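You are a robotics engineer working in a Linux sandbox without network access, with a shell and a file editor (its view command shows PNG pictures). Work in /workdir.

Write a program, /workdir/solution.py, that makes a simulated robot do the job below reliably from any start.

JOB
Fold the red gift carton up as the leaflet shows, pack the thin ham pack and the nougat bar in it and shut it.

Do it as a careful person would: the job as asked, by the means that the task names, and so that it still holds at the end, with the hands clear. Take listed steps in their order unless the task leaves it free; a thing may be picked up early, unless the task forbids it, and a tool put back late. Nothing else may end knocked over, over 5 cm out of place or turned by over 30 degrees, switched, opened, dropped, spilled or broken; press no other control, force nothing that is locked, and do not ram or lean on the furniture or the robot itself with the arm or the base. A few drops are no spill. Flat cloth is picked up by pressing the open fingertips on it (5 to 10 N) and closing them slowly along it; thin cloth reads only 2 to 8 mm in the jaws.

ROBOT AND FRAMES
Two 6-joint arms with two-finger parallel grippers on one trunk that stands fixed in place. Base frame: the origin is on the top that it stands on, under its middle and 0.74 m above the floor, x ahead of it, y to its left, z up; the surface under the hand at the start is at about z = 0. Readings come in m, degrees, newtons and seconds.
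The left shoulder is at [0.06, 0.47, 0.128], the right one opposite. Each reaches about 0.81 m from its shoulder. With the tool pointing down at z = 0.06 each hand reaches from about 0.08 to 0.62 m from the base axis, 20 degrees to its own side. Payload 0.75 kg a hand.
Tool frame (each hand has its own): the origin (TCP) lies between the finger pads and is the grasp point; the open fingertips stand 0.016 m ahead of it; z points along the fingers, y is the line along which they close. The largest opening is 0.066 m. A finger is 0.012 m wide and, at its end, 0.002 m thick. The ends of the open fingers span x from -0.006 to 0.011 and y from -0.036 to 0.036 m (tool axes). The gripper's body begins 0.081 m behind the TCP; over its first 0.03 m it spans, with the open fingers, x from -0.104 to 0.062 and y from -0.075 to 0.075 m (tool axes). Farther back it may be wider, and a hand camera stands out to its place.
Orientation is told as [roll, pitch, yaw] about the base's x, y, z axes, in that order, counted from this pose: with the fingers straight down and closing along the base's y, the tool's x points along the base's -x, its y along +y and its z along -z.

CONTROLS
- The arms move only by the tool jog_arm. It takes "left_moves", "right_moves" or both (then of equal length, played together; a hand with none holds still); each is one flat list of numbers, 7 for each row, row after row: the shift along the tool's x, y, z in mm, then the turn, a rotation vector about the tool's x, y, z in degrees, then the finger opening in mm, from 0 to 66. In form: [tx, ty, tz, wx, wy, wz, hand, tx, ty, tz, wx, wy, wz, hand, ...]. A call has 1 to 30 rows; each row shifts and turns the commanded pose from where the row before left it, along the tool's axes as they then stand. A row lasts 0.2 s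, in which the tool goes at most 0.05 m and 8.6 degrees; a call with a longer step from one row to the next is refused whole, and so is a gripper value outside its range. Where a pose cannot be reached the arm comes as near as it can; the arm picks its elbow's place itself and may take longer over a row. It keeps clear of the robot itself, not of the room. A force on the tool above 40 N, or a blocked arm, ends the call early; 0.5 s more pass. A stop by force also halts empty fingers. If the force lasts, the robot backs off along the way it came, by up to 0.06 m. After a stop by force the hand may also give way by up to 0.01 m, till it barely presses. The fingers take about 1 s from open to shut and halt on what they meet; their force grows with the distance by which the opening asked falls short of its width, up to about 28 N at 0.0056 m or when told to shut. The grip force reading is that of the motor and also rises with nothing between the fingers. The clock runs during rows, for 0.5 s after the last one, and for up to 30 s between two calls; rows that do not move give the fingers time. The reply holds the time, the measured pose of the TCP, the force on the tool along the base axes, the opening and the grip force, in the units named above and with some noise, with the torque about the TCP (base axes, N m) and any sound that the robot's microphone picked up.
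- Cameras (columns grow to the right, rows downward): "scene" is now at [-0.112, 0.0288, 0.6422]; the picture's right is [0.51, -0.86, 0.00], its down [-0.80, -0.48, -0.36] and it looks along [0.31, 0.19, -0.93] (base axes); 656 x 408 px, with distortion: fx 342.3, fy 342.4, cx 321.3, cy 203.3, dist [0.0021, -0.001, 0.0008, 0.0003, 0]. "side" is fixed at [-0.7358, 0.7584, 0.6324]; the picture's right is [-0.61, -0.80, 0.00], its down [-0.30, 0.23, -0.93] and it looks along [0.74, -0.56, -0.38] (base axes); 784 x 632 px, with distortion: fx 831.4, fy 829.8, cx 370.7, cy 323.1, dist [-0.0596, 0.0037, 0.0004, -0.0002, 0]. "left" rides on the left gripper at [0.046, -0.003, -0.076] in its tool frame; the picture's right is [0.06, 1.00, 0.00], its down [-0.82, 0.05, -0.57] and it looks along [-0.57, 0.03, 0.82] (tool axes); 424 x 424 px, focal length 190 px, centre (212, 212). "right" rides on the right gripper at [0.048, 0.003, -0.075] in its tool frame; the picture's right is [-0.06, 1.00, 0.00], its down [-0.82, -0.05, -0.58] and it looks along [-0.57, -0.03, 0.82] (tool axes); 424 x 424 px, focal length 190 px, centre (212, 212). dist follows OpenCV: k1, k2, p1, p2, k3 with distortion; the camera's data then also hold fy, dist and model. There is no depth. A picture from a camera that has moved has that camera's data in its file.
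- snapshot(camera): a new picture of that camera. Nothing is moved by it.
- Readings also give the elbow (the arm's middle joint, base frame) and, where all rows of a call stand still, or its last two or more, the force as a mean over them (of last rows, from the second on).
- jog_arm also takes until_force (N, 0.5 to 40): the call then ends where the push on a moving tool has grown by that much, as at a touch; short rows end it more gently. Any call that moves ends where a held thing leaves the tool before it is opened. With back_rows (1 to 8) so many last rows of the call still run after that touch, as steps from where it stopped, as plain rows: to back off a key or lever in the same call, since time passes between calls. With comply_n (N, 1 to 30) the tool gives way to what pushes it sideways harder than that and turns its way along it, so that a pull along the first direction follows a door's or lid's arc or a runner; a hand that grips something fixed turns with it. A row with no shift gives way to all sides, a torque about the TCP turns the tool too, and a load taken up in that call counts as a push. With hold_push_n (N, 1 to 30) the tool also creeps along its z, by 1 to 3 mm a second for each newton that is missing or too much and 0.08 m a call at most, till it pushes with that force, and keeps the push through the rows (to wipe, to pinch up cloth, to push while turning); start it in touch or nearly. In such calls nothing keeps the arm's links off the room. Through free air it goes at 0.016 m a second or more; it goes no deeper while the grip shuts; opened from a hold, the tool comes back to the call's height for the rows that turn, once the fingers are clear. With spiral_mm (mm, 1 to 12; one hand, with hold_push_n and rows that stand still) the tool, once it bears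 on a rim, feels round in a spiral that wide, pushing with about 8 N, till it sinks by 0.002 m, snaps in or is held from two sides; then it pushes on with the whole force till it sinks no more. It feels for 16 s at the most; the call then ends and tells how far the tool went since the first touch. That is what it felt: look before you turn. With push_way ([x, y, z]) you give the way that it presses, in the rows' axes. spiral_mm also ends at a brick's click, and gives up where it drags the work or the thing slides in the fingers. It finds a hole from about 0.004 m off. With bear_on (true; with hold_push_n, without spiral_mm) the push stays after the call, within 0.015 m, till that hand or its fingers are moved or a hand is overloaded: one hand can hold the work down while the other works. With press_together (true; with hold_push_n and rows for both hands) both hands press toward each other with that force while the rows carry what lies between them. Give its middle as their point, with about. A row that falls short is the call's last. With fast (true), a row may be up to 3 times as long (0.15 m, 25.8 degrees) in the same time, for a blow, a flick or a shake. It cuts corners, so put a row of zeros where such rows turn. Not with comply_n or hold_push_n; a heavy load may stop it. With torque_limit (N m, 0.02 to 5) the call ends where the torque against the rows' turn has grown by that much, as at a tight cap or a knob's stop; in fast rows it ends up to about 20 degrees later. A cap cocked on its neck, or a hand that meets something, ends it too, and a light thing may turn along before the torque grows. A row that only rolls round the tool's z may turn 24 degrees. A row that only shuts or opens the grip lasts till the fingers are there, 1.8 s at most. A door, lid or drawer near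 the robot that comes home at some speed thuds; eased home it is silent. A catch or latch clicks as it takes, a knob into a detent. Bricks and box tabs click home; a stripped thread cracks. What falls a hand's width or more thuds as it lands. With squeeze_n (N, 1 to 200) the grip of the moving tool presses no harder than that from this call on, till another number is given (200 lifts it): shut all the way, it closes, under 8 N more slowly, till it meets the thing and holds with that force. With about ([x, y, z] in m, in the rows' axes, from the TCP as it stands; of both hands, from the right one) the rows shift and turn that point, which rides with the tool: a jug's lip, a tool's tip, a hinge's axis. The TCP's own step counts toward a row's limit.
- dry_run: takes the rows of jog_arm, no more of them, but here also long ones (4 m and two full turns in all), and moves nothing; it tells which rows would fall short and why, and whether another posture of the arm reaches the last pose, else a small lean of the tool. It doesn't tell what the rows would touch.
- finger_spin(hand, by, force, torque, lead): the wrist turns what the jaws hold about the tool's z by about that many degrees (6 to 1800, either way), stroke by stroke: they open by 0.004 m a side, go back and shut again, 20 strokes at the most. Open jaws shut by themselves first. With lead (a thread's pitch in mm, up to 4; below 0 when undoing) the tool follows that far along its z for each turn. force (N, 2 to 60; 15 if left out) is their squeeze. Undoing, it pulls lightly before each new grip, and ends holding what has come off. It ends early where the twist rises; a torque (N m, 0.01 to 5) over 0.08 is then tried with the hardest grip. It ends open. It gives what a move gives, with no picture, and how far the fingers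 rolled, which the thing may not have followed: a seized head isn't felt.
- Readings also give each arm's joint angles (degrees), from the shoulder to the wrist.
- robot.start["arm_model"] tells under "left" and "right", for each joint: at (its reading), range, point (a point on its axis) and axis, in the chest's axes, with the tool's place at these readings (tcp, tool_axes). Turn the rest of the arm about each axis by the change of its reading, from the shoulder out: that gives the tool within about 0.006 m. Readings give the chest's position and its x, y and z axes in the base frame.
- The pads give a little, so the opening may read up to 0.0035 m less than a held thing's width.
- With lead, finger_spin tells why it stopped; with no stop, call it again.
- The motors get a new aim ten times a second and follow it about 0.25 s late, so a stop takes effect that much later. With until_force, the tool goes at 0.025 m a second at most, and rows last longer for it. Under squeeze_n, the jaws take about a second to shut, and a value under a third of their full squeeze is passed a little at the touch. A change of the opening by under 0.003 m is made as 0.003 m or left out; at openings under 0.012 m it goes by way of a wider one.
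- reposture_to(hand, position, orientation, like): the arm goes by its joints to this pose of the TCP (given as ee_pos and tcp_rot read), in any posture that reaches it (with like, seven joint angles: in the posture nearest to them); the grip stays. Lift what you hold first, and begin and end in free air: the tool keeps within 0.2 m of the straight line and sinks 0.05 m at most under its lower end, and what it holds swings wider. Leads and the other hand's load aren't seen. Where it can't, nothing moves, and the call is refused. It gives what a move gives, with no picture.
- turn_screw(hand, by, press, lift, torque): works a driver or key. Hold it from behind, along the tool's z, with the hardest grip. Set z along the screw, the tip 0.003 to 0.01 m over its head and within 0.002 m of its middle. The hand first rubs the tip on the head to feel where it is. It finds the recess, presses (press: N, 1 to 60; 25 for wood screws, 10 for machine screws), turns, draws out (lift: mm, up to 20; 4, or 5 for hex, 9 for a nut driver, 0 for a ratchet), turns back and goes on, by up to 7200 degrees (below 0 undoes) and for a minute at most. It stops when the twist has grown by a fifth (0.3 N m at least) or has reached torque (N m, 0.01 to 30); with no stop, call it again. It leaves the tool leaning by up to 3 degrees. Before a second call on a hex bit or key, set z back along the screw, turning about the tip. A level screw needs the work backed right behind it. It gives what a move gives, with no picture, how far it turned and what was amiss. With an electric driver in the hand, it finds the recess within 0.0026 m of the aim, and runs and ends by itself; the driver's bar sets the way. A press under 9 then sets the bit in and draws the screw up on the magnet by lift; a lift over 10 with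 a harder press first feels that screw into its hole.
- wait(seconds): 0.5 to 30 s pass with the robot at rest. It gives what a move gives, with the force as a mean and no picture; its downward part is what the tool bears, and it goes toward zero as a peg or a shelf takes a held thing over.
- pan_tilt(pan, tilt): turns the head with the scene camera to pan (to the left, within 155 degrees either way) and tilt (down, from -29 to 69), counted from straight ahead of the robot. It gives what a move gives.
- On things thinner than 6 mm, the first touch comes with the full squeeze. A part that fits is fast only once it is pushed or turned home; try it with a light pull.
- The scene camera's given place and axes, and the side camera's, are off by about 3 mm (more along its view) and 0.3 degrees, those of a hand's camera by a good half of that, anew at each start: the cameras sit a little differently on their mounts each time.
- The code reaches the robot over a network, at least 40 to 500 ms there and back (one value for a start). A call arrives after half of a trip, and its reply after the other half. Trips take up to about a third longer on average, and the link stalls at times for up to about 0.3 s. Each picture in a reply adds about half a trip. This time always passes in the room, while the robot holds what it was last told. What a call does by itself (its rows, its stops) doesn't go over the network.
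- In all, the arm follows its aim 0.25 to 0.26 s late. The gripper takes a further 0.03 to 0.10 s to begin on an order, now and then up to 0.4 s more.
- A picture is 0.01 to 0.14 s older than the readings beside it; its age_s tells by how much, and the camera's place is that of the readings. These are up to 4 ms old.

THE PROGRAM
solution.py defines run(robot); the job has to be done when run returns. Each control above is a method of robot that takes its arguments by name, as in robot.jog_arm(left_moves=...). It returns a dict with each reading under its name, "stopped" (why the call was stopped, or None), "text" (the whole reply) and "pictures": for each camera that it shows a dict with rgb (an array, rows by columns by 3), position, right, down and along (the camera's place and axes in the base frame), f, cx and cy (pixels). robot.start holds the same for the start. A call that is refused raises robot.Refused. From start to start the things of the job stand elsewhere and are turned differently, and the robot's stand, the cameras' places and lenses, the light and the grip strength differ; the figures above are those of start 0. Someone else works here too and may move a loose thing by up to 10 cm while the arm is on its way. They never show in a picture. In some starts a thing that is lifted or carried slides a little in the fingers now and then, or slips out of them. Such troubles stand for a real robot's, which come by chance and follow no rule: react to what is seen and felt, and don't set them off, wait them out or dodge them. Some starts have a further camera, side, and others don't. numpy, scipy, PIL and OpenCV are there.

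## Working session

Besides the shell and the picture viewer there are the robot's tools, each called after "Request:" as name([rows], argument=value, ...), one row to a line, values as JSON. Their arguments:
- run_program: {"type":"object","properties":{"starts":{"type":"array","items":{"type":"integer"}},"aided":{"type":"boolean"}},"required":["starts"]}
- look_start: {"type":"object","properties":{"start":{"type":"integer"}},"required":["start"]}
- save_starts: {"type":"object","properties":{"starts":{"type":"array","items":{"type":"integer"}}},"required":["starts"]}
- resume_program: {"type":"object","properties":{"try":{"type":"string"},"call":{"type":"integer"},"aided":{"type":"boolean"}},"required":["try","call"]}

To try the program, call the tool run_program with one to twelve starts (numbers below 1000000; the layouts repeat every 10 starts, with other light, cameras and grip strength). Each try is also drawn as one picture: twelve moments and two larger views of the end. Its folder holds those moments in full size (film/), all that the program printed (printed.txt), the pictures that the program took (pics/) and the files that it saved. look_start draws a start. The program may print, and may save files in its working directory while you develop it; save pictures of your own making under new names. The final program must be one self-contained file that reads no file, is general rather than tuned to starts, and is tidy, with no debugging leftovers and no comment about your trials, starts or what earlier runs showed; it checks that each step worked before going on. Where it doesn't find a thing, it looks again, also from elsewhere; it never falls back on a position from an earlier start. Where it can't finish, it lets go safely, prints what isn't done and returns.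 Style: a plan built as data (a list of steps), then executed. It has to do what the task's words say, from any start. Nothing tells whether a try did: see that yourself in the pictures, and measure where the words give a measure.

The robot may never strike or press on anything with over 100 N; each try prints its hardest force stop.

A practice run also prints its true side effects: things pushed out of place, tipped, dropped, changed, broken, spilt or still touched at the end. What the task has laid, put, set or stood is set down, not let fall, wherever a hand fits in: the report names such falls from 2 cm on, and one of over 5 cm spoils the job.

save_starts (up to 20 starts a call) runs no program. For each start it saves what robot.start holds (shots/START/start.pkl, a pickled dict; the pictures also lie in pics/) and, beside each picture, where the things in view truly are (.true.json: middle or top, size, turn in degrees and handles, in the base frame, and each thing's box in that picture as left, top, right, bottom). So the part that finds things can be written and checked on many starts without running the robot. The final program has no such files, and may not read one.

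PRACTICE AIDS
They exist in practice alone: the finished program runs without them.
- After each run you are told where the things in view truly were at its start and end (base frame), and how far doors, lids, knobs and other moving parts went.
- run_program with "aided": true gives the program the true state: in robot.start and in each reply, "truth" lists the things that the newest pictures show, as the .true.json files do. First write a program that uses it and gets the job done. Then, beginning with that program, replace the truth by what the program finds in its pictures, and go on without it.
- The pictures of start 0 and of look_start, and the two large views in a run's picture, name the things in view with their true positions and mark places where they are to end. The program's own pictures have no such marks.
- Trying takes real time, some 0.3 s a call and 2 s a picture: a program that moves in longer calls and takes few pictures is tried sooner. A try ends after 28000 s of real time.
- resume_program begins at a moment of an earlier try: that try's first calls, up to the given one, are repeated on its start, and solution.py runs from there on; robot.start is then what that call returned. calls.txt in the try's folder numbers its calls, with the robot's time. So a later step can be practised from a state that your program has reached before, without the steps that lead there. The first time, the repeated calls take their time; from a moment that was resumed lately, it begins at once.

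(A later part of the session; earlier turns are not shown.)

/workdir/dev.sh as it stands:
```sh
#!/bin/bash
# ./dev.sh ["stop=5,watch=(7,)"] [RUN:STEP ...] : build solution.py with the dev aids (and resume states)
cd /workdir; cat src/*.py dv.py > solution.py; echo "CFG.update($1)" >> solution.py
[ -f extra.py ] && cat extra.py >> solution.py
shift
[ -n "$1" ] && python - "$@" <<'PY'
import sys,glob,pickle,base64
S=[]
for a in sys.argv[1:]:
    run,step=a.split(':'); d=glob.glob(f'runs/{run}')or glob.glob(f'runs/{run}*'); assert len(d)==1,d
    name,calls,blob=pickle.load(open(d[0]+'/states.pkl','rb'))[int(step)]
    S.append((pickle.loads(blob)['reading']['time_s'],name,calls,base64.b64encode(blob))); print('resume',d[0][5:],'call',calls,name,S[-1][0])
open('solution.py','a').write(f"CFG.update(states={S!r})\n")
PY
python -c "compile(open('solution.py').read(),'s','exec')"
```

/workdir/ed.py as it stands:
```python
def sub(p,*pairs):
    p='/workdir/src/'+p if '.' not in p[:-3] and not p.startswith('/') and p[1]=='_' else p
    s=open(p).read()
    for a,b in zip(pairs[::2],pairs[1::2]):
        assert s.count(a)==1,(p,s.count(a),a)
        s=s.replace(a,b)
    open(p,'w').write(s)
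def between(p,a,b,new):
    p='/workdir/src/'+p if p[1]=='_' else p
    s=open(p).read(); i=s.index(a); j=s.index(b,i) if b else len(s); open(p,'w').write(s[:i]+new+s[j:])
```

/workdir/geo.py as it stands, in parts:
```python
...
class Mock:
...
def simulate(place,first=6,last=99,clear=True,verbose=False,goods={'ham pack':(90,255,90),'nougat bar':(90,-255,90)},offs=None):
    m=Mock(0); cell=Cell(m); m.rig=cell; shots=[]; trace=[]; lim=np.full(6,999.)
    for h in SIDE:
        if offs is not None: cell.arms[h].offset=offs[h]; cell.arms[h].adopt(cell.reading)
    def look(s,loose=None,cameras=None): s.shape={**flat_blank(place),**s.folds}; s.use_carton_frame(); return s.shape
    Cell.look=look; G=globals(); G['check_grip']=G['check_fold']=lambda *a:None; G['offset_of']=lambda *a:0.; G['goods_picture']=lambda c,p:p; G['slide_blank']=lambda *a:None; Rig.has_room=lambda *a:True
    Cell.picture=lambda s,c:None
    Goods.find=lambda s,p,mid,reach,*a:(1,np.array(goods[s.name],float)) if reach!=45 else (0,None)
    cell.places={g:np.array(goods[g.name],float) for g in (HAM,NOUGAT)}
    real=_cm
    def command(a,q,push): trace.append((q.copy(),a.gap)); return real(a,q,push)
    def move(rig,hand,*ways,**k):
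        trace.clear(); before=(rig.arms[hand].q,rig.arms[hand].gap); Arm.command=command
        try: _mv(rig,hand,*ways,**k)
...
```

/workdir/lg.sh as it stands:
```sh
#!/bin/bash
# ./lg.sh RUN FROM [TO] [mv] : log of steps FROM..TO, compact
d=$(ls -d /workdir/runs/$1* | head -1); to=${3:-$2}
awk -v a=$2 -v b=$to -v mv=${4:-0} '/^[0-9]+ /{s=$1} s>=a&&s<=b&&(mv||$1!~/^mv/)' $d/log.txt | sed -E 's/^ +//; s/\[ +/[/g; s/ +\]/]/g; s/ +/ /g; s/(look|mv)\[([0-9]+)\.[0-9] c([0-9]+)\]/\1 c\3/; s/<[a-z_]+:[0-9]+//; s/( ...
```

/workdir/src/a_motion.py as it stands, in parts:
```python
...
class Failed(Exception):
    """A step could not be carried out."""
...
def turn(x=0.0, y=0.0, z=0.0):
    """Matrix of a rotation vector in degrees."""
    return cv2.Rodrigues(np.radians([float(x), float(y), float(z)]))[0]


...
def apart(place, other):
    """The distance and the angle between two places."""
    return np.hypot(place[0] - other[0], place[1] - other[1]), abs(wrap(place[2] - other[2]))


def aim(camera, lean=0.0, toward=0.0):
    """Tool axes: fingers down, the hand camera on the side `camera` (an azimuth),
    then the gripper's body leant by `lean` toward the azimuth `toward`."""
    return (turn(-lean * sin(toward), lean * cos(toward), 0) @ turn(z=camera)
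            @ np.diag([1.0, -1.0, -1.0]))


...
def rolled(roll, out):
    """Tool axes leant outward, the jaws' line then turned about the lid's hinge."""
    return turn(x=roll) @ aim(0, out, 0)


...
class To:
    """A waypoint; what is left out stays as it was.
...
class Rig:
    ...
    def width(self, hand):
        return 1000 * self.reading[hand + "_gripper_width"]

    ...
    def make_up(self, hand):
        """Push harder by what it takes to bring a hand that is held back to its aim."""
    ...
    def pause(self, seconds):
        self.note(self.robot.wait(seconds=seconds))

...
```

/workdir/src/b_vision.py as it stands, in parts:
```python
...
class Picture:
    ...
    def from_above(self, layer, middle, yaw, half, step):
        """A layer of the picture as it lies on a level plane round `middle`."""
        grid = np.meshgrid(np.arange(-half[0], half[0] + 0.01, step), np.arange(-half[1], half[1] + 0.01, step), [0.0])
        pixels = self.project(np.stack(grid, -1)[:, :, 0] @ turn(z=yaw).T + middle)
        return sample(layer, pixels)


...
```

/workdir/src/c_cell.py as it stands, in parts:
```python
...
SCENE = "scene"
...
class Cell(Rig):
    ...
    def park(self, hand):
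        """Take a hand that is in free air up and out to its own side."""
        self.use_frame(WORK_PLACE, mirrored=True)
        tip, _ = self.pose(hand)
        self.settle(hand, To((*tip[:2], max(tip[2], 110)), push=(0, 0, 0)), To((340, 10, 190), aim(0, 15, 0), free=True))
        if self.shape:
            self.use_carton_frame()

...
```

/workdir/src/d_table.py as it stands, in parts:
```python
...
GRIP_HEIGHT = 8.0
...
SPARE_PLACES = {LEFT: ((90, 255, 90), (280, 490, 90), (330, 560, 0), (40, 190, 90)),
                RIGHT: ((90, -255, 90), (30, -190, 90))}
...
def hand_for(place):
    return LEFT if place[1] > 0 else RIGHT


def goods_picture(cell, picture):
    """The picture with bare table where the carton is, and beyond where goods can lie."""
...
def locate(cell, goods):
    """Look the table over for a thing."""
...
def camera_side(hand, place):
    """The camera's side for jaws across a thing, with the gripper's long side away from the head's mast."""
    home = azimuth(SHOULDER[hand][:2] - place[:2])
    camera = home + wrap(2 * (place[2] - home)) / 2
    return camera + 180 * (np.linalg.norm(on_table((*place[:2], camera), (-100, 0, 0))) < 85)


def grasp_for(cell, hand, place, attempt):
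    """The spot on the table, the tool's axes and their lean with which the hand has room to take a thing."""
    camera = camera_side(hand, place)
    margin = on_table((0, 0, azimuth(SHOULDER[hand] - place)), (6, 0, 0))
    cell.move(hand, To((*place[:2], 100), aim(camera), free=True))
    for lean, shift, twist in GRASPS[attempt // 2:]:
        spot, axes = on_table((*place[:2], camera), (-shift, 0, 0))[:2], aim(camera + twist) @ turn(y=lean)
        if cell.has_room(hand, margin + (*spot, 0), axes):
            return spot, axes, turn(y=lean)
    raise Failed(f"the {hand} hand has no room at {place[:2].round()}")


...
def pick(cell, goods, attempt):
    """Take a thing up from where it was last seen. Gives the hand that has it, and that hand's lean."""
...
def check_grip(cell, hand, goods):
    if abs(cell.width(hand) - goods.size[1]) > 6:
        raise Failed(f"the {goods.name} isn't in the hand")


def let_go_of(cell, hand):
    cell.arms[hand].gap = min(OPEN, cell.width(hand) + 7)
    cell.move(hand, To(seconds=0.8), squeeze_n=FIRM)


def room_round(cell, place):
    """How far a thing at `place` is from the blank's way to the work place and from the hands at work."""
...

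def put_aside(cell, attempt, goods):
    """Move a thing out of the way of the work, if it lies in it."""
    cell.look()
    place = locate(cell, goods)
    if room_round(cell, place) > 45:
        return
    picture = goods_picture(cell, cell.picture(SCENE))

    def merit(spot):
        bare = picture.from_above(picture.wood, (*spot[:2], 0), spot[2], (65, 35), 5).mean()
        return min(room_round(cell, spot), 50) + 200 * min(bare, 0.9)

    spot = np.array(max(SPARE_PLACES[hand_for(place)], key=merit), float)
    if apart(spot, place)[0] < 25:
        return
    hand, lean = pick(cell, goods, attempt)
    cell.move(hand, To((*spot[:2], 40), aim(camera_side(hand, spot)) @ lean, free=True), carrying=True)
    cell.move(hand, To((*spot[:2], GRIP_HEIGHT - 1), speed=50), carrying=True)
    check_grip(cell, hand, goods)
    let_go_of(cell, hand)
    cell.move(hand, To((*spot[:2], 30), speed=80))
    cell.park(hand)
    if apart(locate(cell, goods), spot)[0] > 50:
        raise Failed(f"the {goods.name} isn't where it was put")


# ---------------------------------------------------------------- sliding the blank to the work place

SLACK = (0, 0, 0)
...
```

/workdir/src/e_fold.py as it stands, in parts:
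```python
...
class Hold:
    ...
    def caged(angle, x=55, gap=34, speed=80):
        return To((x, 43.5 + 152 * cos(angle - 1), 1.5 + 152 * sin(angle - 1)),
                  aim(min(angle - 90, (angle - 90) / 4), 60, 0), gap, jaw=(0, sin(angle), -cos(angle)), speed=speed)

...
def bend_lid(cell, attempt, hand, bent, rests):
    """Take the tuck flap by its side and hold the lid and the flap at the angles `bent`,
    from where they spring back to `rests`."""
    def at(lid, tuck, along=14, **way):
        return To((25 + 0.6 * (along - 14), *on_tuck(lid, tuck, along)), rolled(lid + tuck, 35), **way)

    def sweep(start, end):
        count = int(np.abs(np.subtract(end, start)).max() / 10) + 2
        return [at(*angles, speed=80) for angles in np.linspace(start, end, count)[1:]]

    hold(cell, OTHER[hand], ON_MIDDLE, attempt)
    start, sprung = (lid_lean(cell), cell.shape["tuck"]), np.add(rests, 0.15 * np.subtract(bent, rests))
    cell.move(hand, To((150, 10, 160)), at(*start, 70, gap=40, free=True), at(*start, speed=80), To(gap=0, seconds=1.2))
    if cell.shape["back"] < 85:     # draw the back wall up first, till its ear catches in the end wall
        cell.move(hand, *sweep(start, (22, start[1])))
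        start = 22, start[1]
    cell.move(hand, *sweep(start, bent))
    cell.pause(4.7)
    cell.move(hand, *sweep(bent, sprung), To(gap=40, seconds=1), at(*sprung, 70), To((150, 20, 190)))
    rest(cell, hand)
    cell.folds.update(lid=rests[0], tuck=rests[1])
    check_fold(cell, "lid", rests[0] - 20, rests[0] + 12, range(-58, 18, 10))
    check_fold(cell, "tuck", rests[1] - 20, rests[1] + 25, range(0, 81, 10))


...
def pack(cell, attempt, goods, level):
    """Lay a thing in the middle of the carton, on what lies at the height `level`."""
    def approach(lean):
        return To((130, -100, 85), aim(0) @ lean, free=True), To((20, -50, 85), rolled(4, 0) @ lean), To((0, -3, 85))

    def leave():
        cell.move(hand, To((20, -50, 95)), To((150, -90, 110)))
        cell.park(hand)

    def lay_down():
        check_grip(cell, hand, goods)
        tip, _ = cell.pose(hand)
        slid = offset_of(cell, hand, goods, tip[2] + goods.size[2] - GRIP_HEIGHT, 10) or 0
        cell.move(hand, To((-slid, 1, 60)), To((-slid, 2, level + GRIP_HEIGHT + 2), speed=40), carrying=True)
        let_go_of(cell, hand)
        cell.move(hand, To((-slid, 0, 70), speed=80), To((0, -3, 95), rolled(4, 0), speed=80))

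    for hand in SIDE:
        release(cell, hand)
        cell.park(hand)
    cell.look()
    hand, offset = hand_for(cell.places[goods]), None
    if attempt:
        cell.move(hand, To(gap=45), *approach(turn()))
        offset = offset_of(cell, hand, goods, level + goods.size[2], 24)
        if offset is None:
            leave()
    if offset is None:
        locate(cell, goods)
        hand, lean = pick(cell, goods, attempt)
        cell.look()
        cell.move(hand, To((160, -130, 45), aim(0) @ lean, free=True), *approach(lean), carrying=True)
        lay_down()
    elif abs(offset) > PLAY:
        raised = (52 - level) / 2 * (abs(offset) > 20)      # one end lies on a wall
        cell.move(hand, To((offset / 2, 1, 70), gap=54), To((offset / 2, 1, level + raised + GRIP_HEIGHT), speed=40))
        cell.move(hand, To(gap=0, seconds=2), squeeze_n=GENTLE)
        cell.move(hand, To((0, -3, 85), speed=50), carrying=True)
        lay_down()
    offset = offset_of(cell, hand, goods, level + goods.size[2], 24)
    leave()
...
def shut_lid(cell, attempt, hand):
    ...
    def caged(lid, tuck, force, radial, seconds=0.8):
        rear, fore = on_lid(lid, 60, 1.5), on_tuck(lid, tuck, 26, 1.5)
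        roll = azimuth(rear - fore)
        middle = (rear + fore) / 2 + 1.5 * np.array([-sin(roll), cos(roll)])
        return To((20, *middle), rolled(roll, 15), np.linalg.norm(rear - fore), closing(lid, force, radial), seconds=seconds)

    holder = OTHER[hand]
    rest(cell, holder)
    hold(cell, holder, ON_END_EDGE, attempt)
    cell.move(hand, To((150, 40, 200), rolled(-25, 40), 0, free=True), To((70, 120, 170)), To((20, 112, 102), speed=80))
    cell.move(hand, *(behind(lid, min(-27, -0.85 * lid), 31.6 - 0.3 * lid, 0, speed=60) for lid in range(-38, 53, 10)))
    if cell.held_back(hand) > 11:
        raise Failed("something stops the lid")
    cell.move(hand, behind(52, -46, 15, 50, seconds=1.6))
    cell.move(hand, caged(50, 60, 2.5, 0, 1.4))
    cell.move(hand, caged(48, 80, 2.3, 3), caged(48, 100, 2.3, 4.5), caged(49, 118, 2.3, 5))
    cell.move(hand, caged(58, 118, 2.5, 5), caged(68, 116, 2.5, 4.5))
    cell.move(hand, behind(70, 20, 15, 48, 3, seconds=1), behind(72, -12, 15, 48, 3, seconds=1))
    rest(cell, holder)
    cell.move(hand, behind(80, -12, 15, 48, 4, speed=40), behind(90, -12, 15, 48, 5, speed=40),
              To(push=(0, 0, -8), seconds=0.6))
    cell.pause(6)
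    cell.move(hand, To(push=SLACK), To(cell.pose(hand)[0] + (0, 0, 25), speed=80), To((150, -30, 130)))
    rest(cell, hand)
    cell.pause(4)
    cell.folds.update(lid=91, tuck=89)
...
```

```bash
cd /workdir && for d in runs/075_start*; do echo -n "${d:(-3)} "; grep -E "shut_lid:150[6789]|shut_lid:1510" $d/log.txt | grep "mv\[" | head -5 | sed 's/|H.*F[0-9]*//; s/.* r to\[[^]]*\]//; s/ F\[[^]]*\] w[0-9.]*//' | tr '\n' ' ' | tr -s ' ' | sed 's/\.\]/]/g; s/\. / /g; s/\[ /[/g; s/moved/M/g; s/lid=/l/g; s/tuck=/t/g' | cut -c1-250; echo; done | grep .; for d in runs/075_start*; do grep -E "bend_lid:1397" $d/log.txt | head -1 | sed 's/|H.*F[0-9]*//; s/.* l to//' ; done | cut -c1-90; for d in runs/075_start*; do awk '/^23 /,/^XX/' $d/log.txt | grep "look" | sed -n 2p | sed 's/.*err/err/' ; done
```

```text
100  e[1.5 3.3 -2.1] l47 e[-1.1 -3.2 -1 ] l49 t59 e[-1 -7 -3.9] l56 t106 e[-1.1 -4.6 -4.7] l75 e[0.6 2.1 -1.9] F=88 l71 t102 
101  e[1.8 3.9 -2.4] l47 e[-1 -3.9 -1.8] l52 t55 e[-0.3 -7.2 -4.3] l59 t101 M[0.4 3 2 ] e[-0.6 -3.7 -4.9] l75 e[0.1 2.7 -1.1] F=88 l72 
102  e[1.1 1.7 -1.5] l48 e[-0.5 -4.6 -2 ] l50 t58 e[-0.6 -6.2 -3.6] l55 t112 e[-0.4 -4.3 -5.1] l74 e[0.7 1.6 -2.6] F=88 l72 t101 
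103 
104  e[2.9 5.2 -2 ] l44 e[-1 -2.6 -0.2] l49 t59 e[-1.2 -4.8 -3.6] l55 t115 e[-1.1 -2.7 -3 ] l71 e[1.1 4.6 -1.2] l68 t104 Rt=94 
105  e[2 3.1 -1.6] l47 e[-1.7 -4.1 -0.6] l50 t58 e[-1.8 -8.6 -2.8] l57 t106 e[-1.7 -6 -4.7] l76 t104 e[2.6 3.3 -2.3] l72 t101 M[1.9 -1.2 -1 ] 
106  e[1.7 3.8 -3.2] e[-0.1 -3.9 -1.6] l50 t57 e[-0.6 -7.1 -4.2] l57 t110 e[-0.2 -5.4 -4.7] l75 e[0.8 1 -2 ] l72 t102 
107  e[2.1 3 -1.6] e[-0.9 -3.8 -1.1] l50 t57 e[-1 -7.4 -3.8] l56 t109 e[-0.5 -4.3 -4.7] l74 e[2.1 5.6 -1 ] F=88 l68 t103 
108  e[1.8 4.2 -2.3] l47 e[-0.6 -3.8 -1.5] l51 t54 e[-0.5 -7.2 -4.1] l58 t106 e[-0.5 -5 -4.9] l76 e[-0.3 -0.8 -2.1] l73 t100 M[2 -0.1 -1 ] 
109  e[1.4 3.4 -2.6] e[-1.1 -4.5 -0.4] t58 e[-0.3 -6.3 -2.5] l55 t108 e[-0.2 -4 -4.7] l74 e[1.3 3.2 -1.4] F=88 l70 t102 Lfe=91 
113  e[2.3 4.5 -2.5] l45 e[0.2 -4.5 -1.3] l51 t57 M[0.9 -2.1 -1 ] e[1.5 -5.9 -4.3] l60 t95 M[-2.6 7.1 5 ] e[0.8 -3.9 -3.4] F=91 l75 t84 M[-0.6 3.1 2 ] e[0.8 0.6 -2.2] t52 
119  e[2.3 3 -1.9] l45 M[1.9 -2.1 -1 ] e[-0.4 -4.2 -0.8] l50 t58 e[0.3 -6.8 -4.5] l56 t115 e[0.1 -4.3 -5.2] l74 e[1.8 2 -1.5] l70 t102 
[ 25.  99. 136.] e[-2.5 -0.8  3.6] F[ 3. -4.  2.] w1.7  B=84 lid=-24 tuck=-4 
[ 25.  99. 136.] e[-2.5 -1.   4.7] F[ 3. -5.  2.] w1.9  B=84 lid=-22 tuck=-5 
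[ 25.  99. 136.] e[-1.6 -0.2  3.3] F[ 4. -4.  3.] w1.7  B=84 lid=-24 tuck=-3 
[ 25.  99. 136.] e[-1.1 -1.8  2.9] F[ 5. -5.  2.] w1.7  B=84 lid=-24 tuck=-4 
[ 25.  99. 136.] e[-3.4 -3.7  5.2] F[ 2. -4.  3.] w2.1  B=84 lid=-22 tuck=-5 
[ 25.  99. 136.] e[-0.5  0.1  1.9] F[ 5. -6.  2.] w1.9  B=84 lid=-23 tuck=-4 
[ 25.  99. 136.] e[-1.4 -1.9  3.8] F[ 3. -5.  3.] w1.8  B=84 lid=-22 tuck=-5 
[ 25.  99. 136.] e[-4.  -3.7  5.4] F[ 3. -5.  3.] w1.8  B=84 lid=-22 tuck=-5 
[ 25.  99. 136.] e[-0.3 -1.   1.5] F[ 4. -6.  0.] w1.8  B=84 lid=-24 tuck=-4 
[ 25.  99. 136.] e[-3.5 -3.4  5.1] F[ 2. -5.  3.] w1.9  B=84 lid=-24 tuck=-4 
[ 25.  99. 136.] e[-2.6 -1.3  4.2] F[ 2. -4.  4.] w1.8  B=84 lid=-23 tuck=-4 
[ 25.  99. 136.] e[-2.  -0.2  4.1] F[ 4. -5.  2.] w2.1  B=83 lid=-24 tuck=-3 
err[-2.1 -0.9  1.3] n188/0.92 ~B:87 ~lid:-38 
err[ 1.5  6.6 -0.3] n184/0.89 ~B:89 ~lid:-35 
err[-0.   4.5 -0.5] n209/0.99 ~B:88 ~lid:-38 
err[-3.6  5.9  1.1] n185/0.88 ~B:88 ~lid:-38 
err[ 3.3  2.8 -0.9] n175/0.88 ~B:87 ~lid:-35 
err[ 1.8  5.5 -0.5] n180/0.92 ~B:88 ~lid:-38 
err[ 3.8  4.8 -0.3] n187/0.89 ~B:88 ~lid:-38 
err[-0.6  3.5  0.3] n187/0.93 ~B:88 ~lid:-36 
err[ 6.4  5.  -0.8] n192/0.94 ~B:88 ~lid:-37 
err[ 0.2 -3.6 -0.3] n190/0.91 ~B:89 ~lid:-37 
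err[ 5.9  4.8 -0.9] n213/0.97 ~B:88 ~lid:-39 
```

```bash
cd /workdir && python - <<'EOF'
from ed import *
sub('d_table.py','''    """The spot on the table, the tool's axes and their lean with which the hand has room to take a thing."""''',
'''    """The spot on the table, the tool's axes and their lean with which the hand has room to take a thing."""''',
'''            return spot, axes, turn(y=lean)''','''            return spot, axes, lean''')
between('d_table.py','def put_aside','# ---------------------------------------------------------------- sliding','''def spare_place(cell, goods):
    """The best of the spare places on the side where a thing lies."""
    picture = goods_picture(cell, cell.picture(SCENE))

    def merit(spot):
        bare = picture.from_above(picture.wood, (*spot[:2], 0), spot[2], (65, 35), 5).mean()
        return min(room_round(cell, spot), 50) + 200 * min(bare, 0.9)

    return np.array(max(SPARE_PLACES[hand_for(cell.places[goods])], key=merit), float)


def set_down(cell, hand, lean, goods, spot):
    cell.move(hand, To((*spot[:2], 40), aim(camera_side(hand, spot)) @ turn(y=lean), free=True), carrying=True)
    cell.move(hand, To((*spot[:2], GRIP_HEIGHT - 1), speed=50), carrying=True)
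    check_grip(cell, hand, goods)
    let_go_of(cell, hand)
    cell.move(hand, To((*spot[:2], 30), speed=80))
    cell.park(hand)


def put_aside(cell, attempt, goods):
    """Move a thing out of the way of the work, if it lies in it."""
    cell.look()
    place = locate(cell, goods)
    if room_round(cell, place) > 45:
        return
    spot = spare_place(cell, goods)
    if apart(spot, place)[0] > 25:
        set_down(cell, *pick(cell, goods, attempt), goods, spot)
        if apart(locate(cell, goods), spot)[0] > 50:
            raise Failed(f"the {goods.name} isn't where it was put")


def pick_upright(cell, goods, attempt):
    """Take a thing with the fingers straight down, after moving it to where there is room for that."""
    for moves in range(3):
        locate(cell, goods)
        spot = spare_place(cell, goods)
        hand, lean = pick(cell, goods, 0 if moves else attempt)
        if not lean:
            return hand
        set_down(cell, hand, lean, goods, spot)
    raise Failed(f"the {goods.name} can't be taken from above")


''')
sub('d_table.py','cell.width(hand) + 7)','cell.width(hand) + 5.5)')
sub('e_fold.py','''    """Lay a thing in the middle of the carton, on what lies at the height `level`."""
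    def approach(lean):
        return To((130, -100, 85), aim(0) @ lean, free=True), To((20, -50, 85), rolled(4, 0) @ lean), To((0, -3, 85))

''','''    """Lay a thing in the middle of the carton, on what lies at the height `level`.

    Only upright fingers have room to open between the walls.
    """
    approach = To((130, -100, 85), aim(0), free=True), To((20, -50, 85), rolled(4, 0)), To((0, -3, 85))

''','To(gap=45), *approach(turn()))','To(gap=45), *approach)',
'''        locate(cell, goods)
        hand, lean = pick(cell, goods, attempt)
        cell.look()
        cell.move(hand, To((160, -130, 45), aim(0) @ lean, free=True), *approach(lean), carrying=True)
''','''        hand = pick_upright(cell, goods, attempt)
        cell.look()
        cell.move(hand, To((160, -130, 45), aim(0), free=True), *approach, carrying=True)
''',
'To((-slid, 1, 60)), To((-slid, 2, level + GRIP_HEIGHT + 2), speed=40)','To((-slid, 1, 60)), To((-slid, 2.5, level + GRIP_HEIGHT + 3), speed=40)',
'To((0, -3, 95), rolled(4, 0), speed=80))','To((0, -3, 95), speed=80))',
'''    cell.move(hand, *sweep(start, bent))
    cell.pause(4.7)
    cell.move(hand, *sweep(bent, sprung), To(gap=40, seconds=1)''','''    cell.move(hand, *sweep(start, bent))
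    cell.make_up(hand)
    cell.pause(4.2)
    cell.move(hand, To(push=SLACK), *sweep(bent, sprung), To(gap=40, seconds=1)''',
'''    cell.move(hand, caged(50, 60, 2.5, 0, 1.4))
    cell.move(hand, caged(48, 80, 2.3, 3), caged(48, 100, 2.3, 4.5), caged(49, 118, 2.3, 5))
    cell.move(hand, caged(58, 118, 2.5, 5), caged(68, 116, 2.5, 4.5))
''','''    cell.move(hand, caged(49, 60, 2, 0, 1.4))
    cell.move(hand, caged(45, 80, 0.5, 3), caged(44, 100, 0, 4.5), caged(45, 118, 0, 5))
    cell.move(hand, caged(55, 118, 1, 5), caged(67, 116, 2, 4.5))
''')
sub('/workdir/geo.py',"G['slide_blank']=lambda *a:None;","G['slide_blank']=G['spare_place']=lambda *a:None;")
EOF
python geo.py -q | tail -2; python geo.py from=23 | tail -12 | cut -c1-200;  for y in -96 -78; do python geo.py 300 0 $y -q from=20; done; ./dev.sh "watch=(23,),cams=('scene',),attempts=1,split=1" 070_start43:23
```

```text
([], 654, 245, array([87.3, 20.2, 23.9, 45.1, 16.3, 11.1]))
23 shut the lid
([], 86, 37, array([94.8, 20.7, 30.8, 59.5, 19.4, 64.1]))
([], 208, 85, array([89.8,  0. ,  9.8, 74.3, 18.3, 61. ]))
([('fold the tuck flap', ['bend_lid:295', 'move:128'], 'the right hand cannot reach [506. -16.  55.]')], 174, 77, array([89.8, 11.6, 12.4, 35.3,  9.9, 57.8]))
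resume 070_start43 call 401 shut the lid 1075.2
```

Request:
resume_program(try="070_start43", call=401, aided=true)

```text
start 43: the program ran to its end; ended at 1177 s after 85 calls; force stops 0; side effects: none; picture: runs/076_start43/film.png
truly, at the start (base frame, m): red gift carton middle [0.29, 0.275, 0.002], turned -149.0 degrees; thin ham pack middle [0.204, 0.503, 0.009], turned -162.0 degrees; red gift carton inside top [0.292, 0.271, 0.003], turned -149.0 degrees; nougat bar middle [0.098, -0.103, 0.008], turned 176.0 degrees; barrel lid middle [0.31, -0.405, 0.014], turned -90.0 degrees; sealing ring middle [0.31, -0.49, 0.005], turned -90.0 degrees; nozzle holder middle [0.312, -0.572, 0.016], turned -80.0 degrees; red gift carton left front ear middle [0.34, 0.386, 0.002], turned to -0.0 degrees (shut 90.0, open 0.0); red gift carton front wall middle [0.253, 0.334, 0.002], turned to 0.0 degrees (shut 90.0, open 0.0); round nozzle middle [0.215, -0.437, 0.029], turned -90.0 degrees; star nozzle middle [0.215, -0.502, 0.029], turned -90.0 degrees; red gift carton left outer wall middle [0.386, 0.333, 0.002], turned to -0.0 degrees (shut 90.0, open 0.0); red gift carton left wall top middle [0.411, 0.349, 0.002], turned to -0.0 degrees (shut 90.0, open 0.0); nozzle block middle [0.215, -0.532, 0.027], turned -90.0 degrees; red gift carton left back ear middle [0.411, 0.269, 0.002], turned to 0.0 degrees (shut 90.0, open 0.0); red gift carton back wall middle [0.326, 0.215, 0.002], turned to -0.0 degrees (shut 90.0, open 0.0)
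truly, at the end (base frame, m): red gift carton middle [0.314, -0.027, 0.002], turned -81.0 degrees; thin ham pack middle [0.32, -0.026, 0.012], turned 97.0 degrees; nougat bar middle [0.319, -0.027, 0.028], turned 98.0 degrees; barrel lid middle [0.31, -0.405, 0.014], turned -90.0 degrees; round nozzle middle [0.215, -0.437, 0.029], turned -90.0 degrees; sealing ring middle [0.31, -0.49, 0.005], turned -90.0 degrees; star nozzle middle [0.215, -0.502, 0.029], turned -90.0 degrees; red gift carton right wall top middle [0.327, -0.109, 0.054], turned to 93.3 degrees (shut 90.0, open 0.0); red gift carton right lid wing middle [0.324, -0.101, 0.064], turned to 89.6 degrees (shut 90.0, open 0.0); nozzle block middle [0.215, -0.532, 0.027], turned -90.0 degrees; red gift carton right outer wall middle [0.328, -0.112, 0.028], turned to 89.5 degrees (shut 90.0, open 0.0); red gift carton right inner wall middle [0.327, -0.105, 0.028], turned to 85.9 degrees (shut 90.0, open 0.0); nozzle holder middle [0.312, -0.572, 0.016], turned -80.0 degrees; flat nozzle middle [0.215, -0.567, 0.029], turned -90.0 degrees; red gift carton left wall top middle [0.301, 0.054, 0.054], turned to 94.3 degrees (shut 90.0, open 0.0); red gift carton left lid wing middle [0.3, 0.045, 0.064], turned to 91.4 degrees (shut 90.0, open 0.0)
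truly, parts that move: red gift carton left front ear turns from 90 (shut) to 0 (open) degrees: -0 at the start, -0 to -0 on the way, -0 at the end; red gift carton front wall turns from 90 (shut) to 0 (open) degrees: 0 at the start, 0 to 91.5 on the way, 90.7 at the end; red gift carton left outer wall turns from 90 (shut) to 0 (open) degrees: -0 at the start, -0 to 90.5 on the way, 89.5 at the end; red gift carton left wall top turns from 90 (shut) to 0 (open) degrees: -0 at the start, -0 to 94.6 on the way, 94.3 at the end; red gift carton left back ear turns from 90 (shut) to 0 (open) degrees: 0 at the start, 0 to 0 on the way, 0 at the end; red gift carton back wall turns from 90 (shut) to 0 (open) degrees: -0 at the start, -0 to 91.5 on the way, 91.1 at the end; red gift carton right lid wing turns from 90 (shut) to 0 (open) degrees: 89.6 at the start, 89.6 to 89.6 on the way, 89.6 at the end; red gift carton right wall top turns from 90 (shut) to 0 (open) degrees: 93.7 at the start, 93.3 to 93.7 on the way, 93.3 at the end
NOT DONE shut the lid
```

```bash
cd /workdir; W=170 ./lg.sh 076_start43 23 23 1 | sed 's/|H.*F[0-9]*//'| grep -v "release\|withdraw\|rest\|hold\|park" | tail -22
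```

```text
c432 shut_lid:1524 r to[20 25 113] e[1.1 1.2 -4.5] F[-1 2 -1] w0.0 lid=18 
c434 shut_lid:1524 r to[20 15 108] e[0.6 0.7 -4.5] F[4 -2 2] w0.0 lid=30 
c436 shut_lid:1524 r to[20 6 102] e[0.4 1.7 -5] F[4 -1 2] w0.0 lid=40 
c438 shut_lid:1524 r to[20 -2 95] e[0.5 2.4 -5] F[3 -3 2] w0.0 lid=51 
c440 shut_lid:1527 r to[20 -19 113] e[2.2 3.6 -5.8] F[-5 6 1] w50.3 
c442 shut_lid:1528 r to[20 -22 100] e[-0.1 -3 -4.5] F[-3 2 2] w44.4 lid=54 tuck=53 
c444 shut_lid:1529 r to[20 -17 101] e[-0.1 -3.3 -2.9] F[-2 -1 4] w39.6 lid=52 tuck=72 
c446 shut_lid:1529 r to[20 -14 98] e[0.7 -3 -3.7] F[-1 -3 5] w34.9 B=89 lid=55 tuck=85 moved[0.1 2 1] 
c448 shut_lid:1529 r to[20 -11 95] e[1.5 -2.8 -5.1] F[-2 -2 4] w27.9 lid=59 tuck=90 moved[-1.6 6.1 4] 
c450 shut_lid:1530 r to[20 -17 85] e[2.1 -1.4 -6.4] F[-2 -2 3] w27.8 lid=68 
c452 shut_lid:1530 r to[20 -23 71] e[0.9 -2.6 -5.9] F[0 -4 5] w28.1 F=91 lid=76 tuck=81 
c454 shut_lid:1531 r to[20 -35 70] e[1.7 1.6 -7.4] F[3 -1 2] w47.9 B=91 tuck=51 
c456 shut_lid:1531 r to[20 -36 82] e[1 1.6 -5.5] F[2 -3 2] w47.9 
c461 shut_lid:1533 r to[20 -39 74] e[1.6 2.2 -6.7] F[-0 1 5] w47.7 lid=85 tuck=48
c463 shut_lid:1533 r to[20 -40 63] e[1.8 3.6 2] F[4 2 17] w47.1 tuck=34
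c465 shut_lid:1533 r to[20 -40 63] e[1.7 3.7 1.6] F[3 1 20] w46.9 tuck=31
c468 shut_lid:1536 r to[20 -40 63] e[1.3 3.4 1.4] F[5 -1 8] w47.5 lid=87
c470 shut_lid:1536 r to[21 -37 89] e[1.9 1 -0.4] F[-0 0 -2] w47.7 lid=67 tuck=40
c472 shut_lid:1536 r to[150 -30 130] e[-0.1 -0.4 -4.3] F[-3 2 0] w47.7 lid=52 moved[3.8 -1.5 1]
look c478 check_fold:1190 err[-1.2 -3.5 -0] n368/0.82 ~B:92 ~lid:49 
Attempt 1 to shut the lid failed: the lid stands at 49 degrees.
NOT DONE from shut the lid
```

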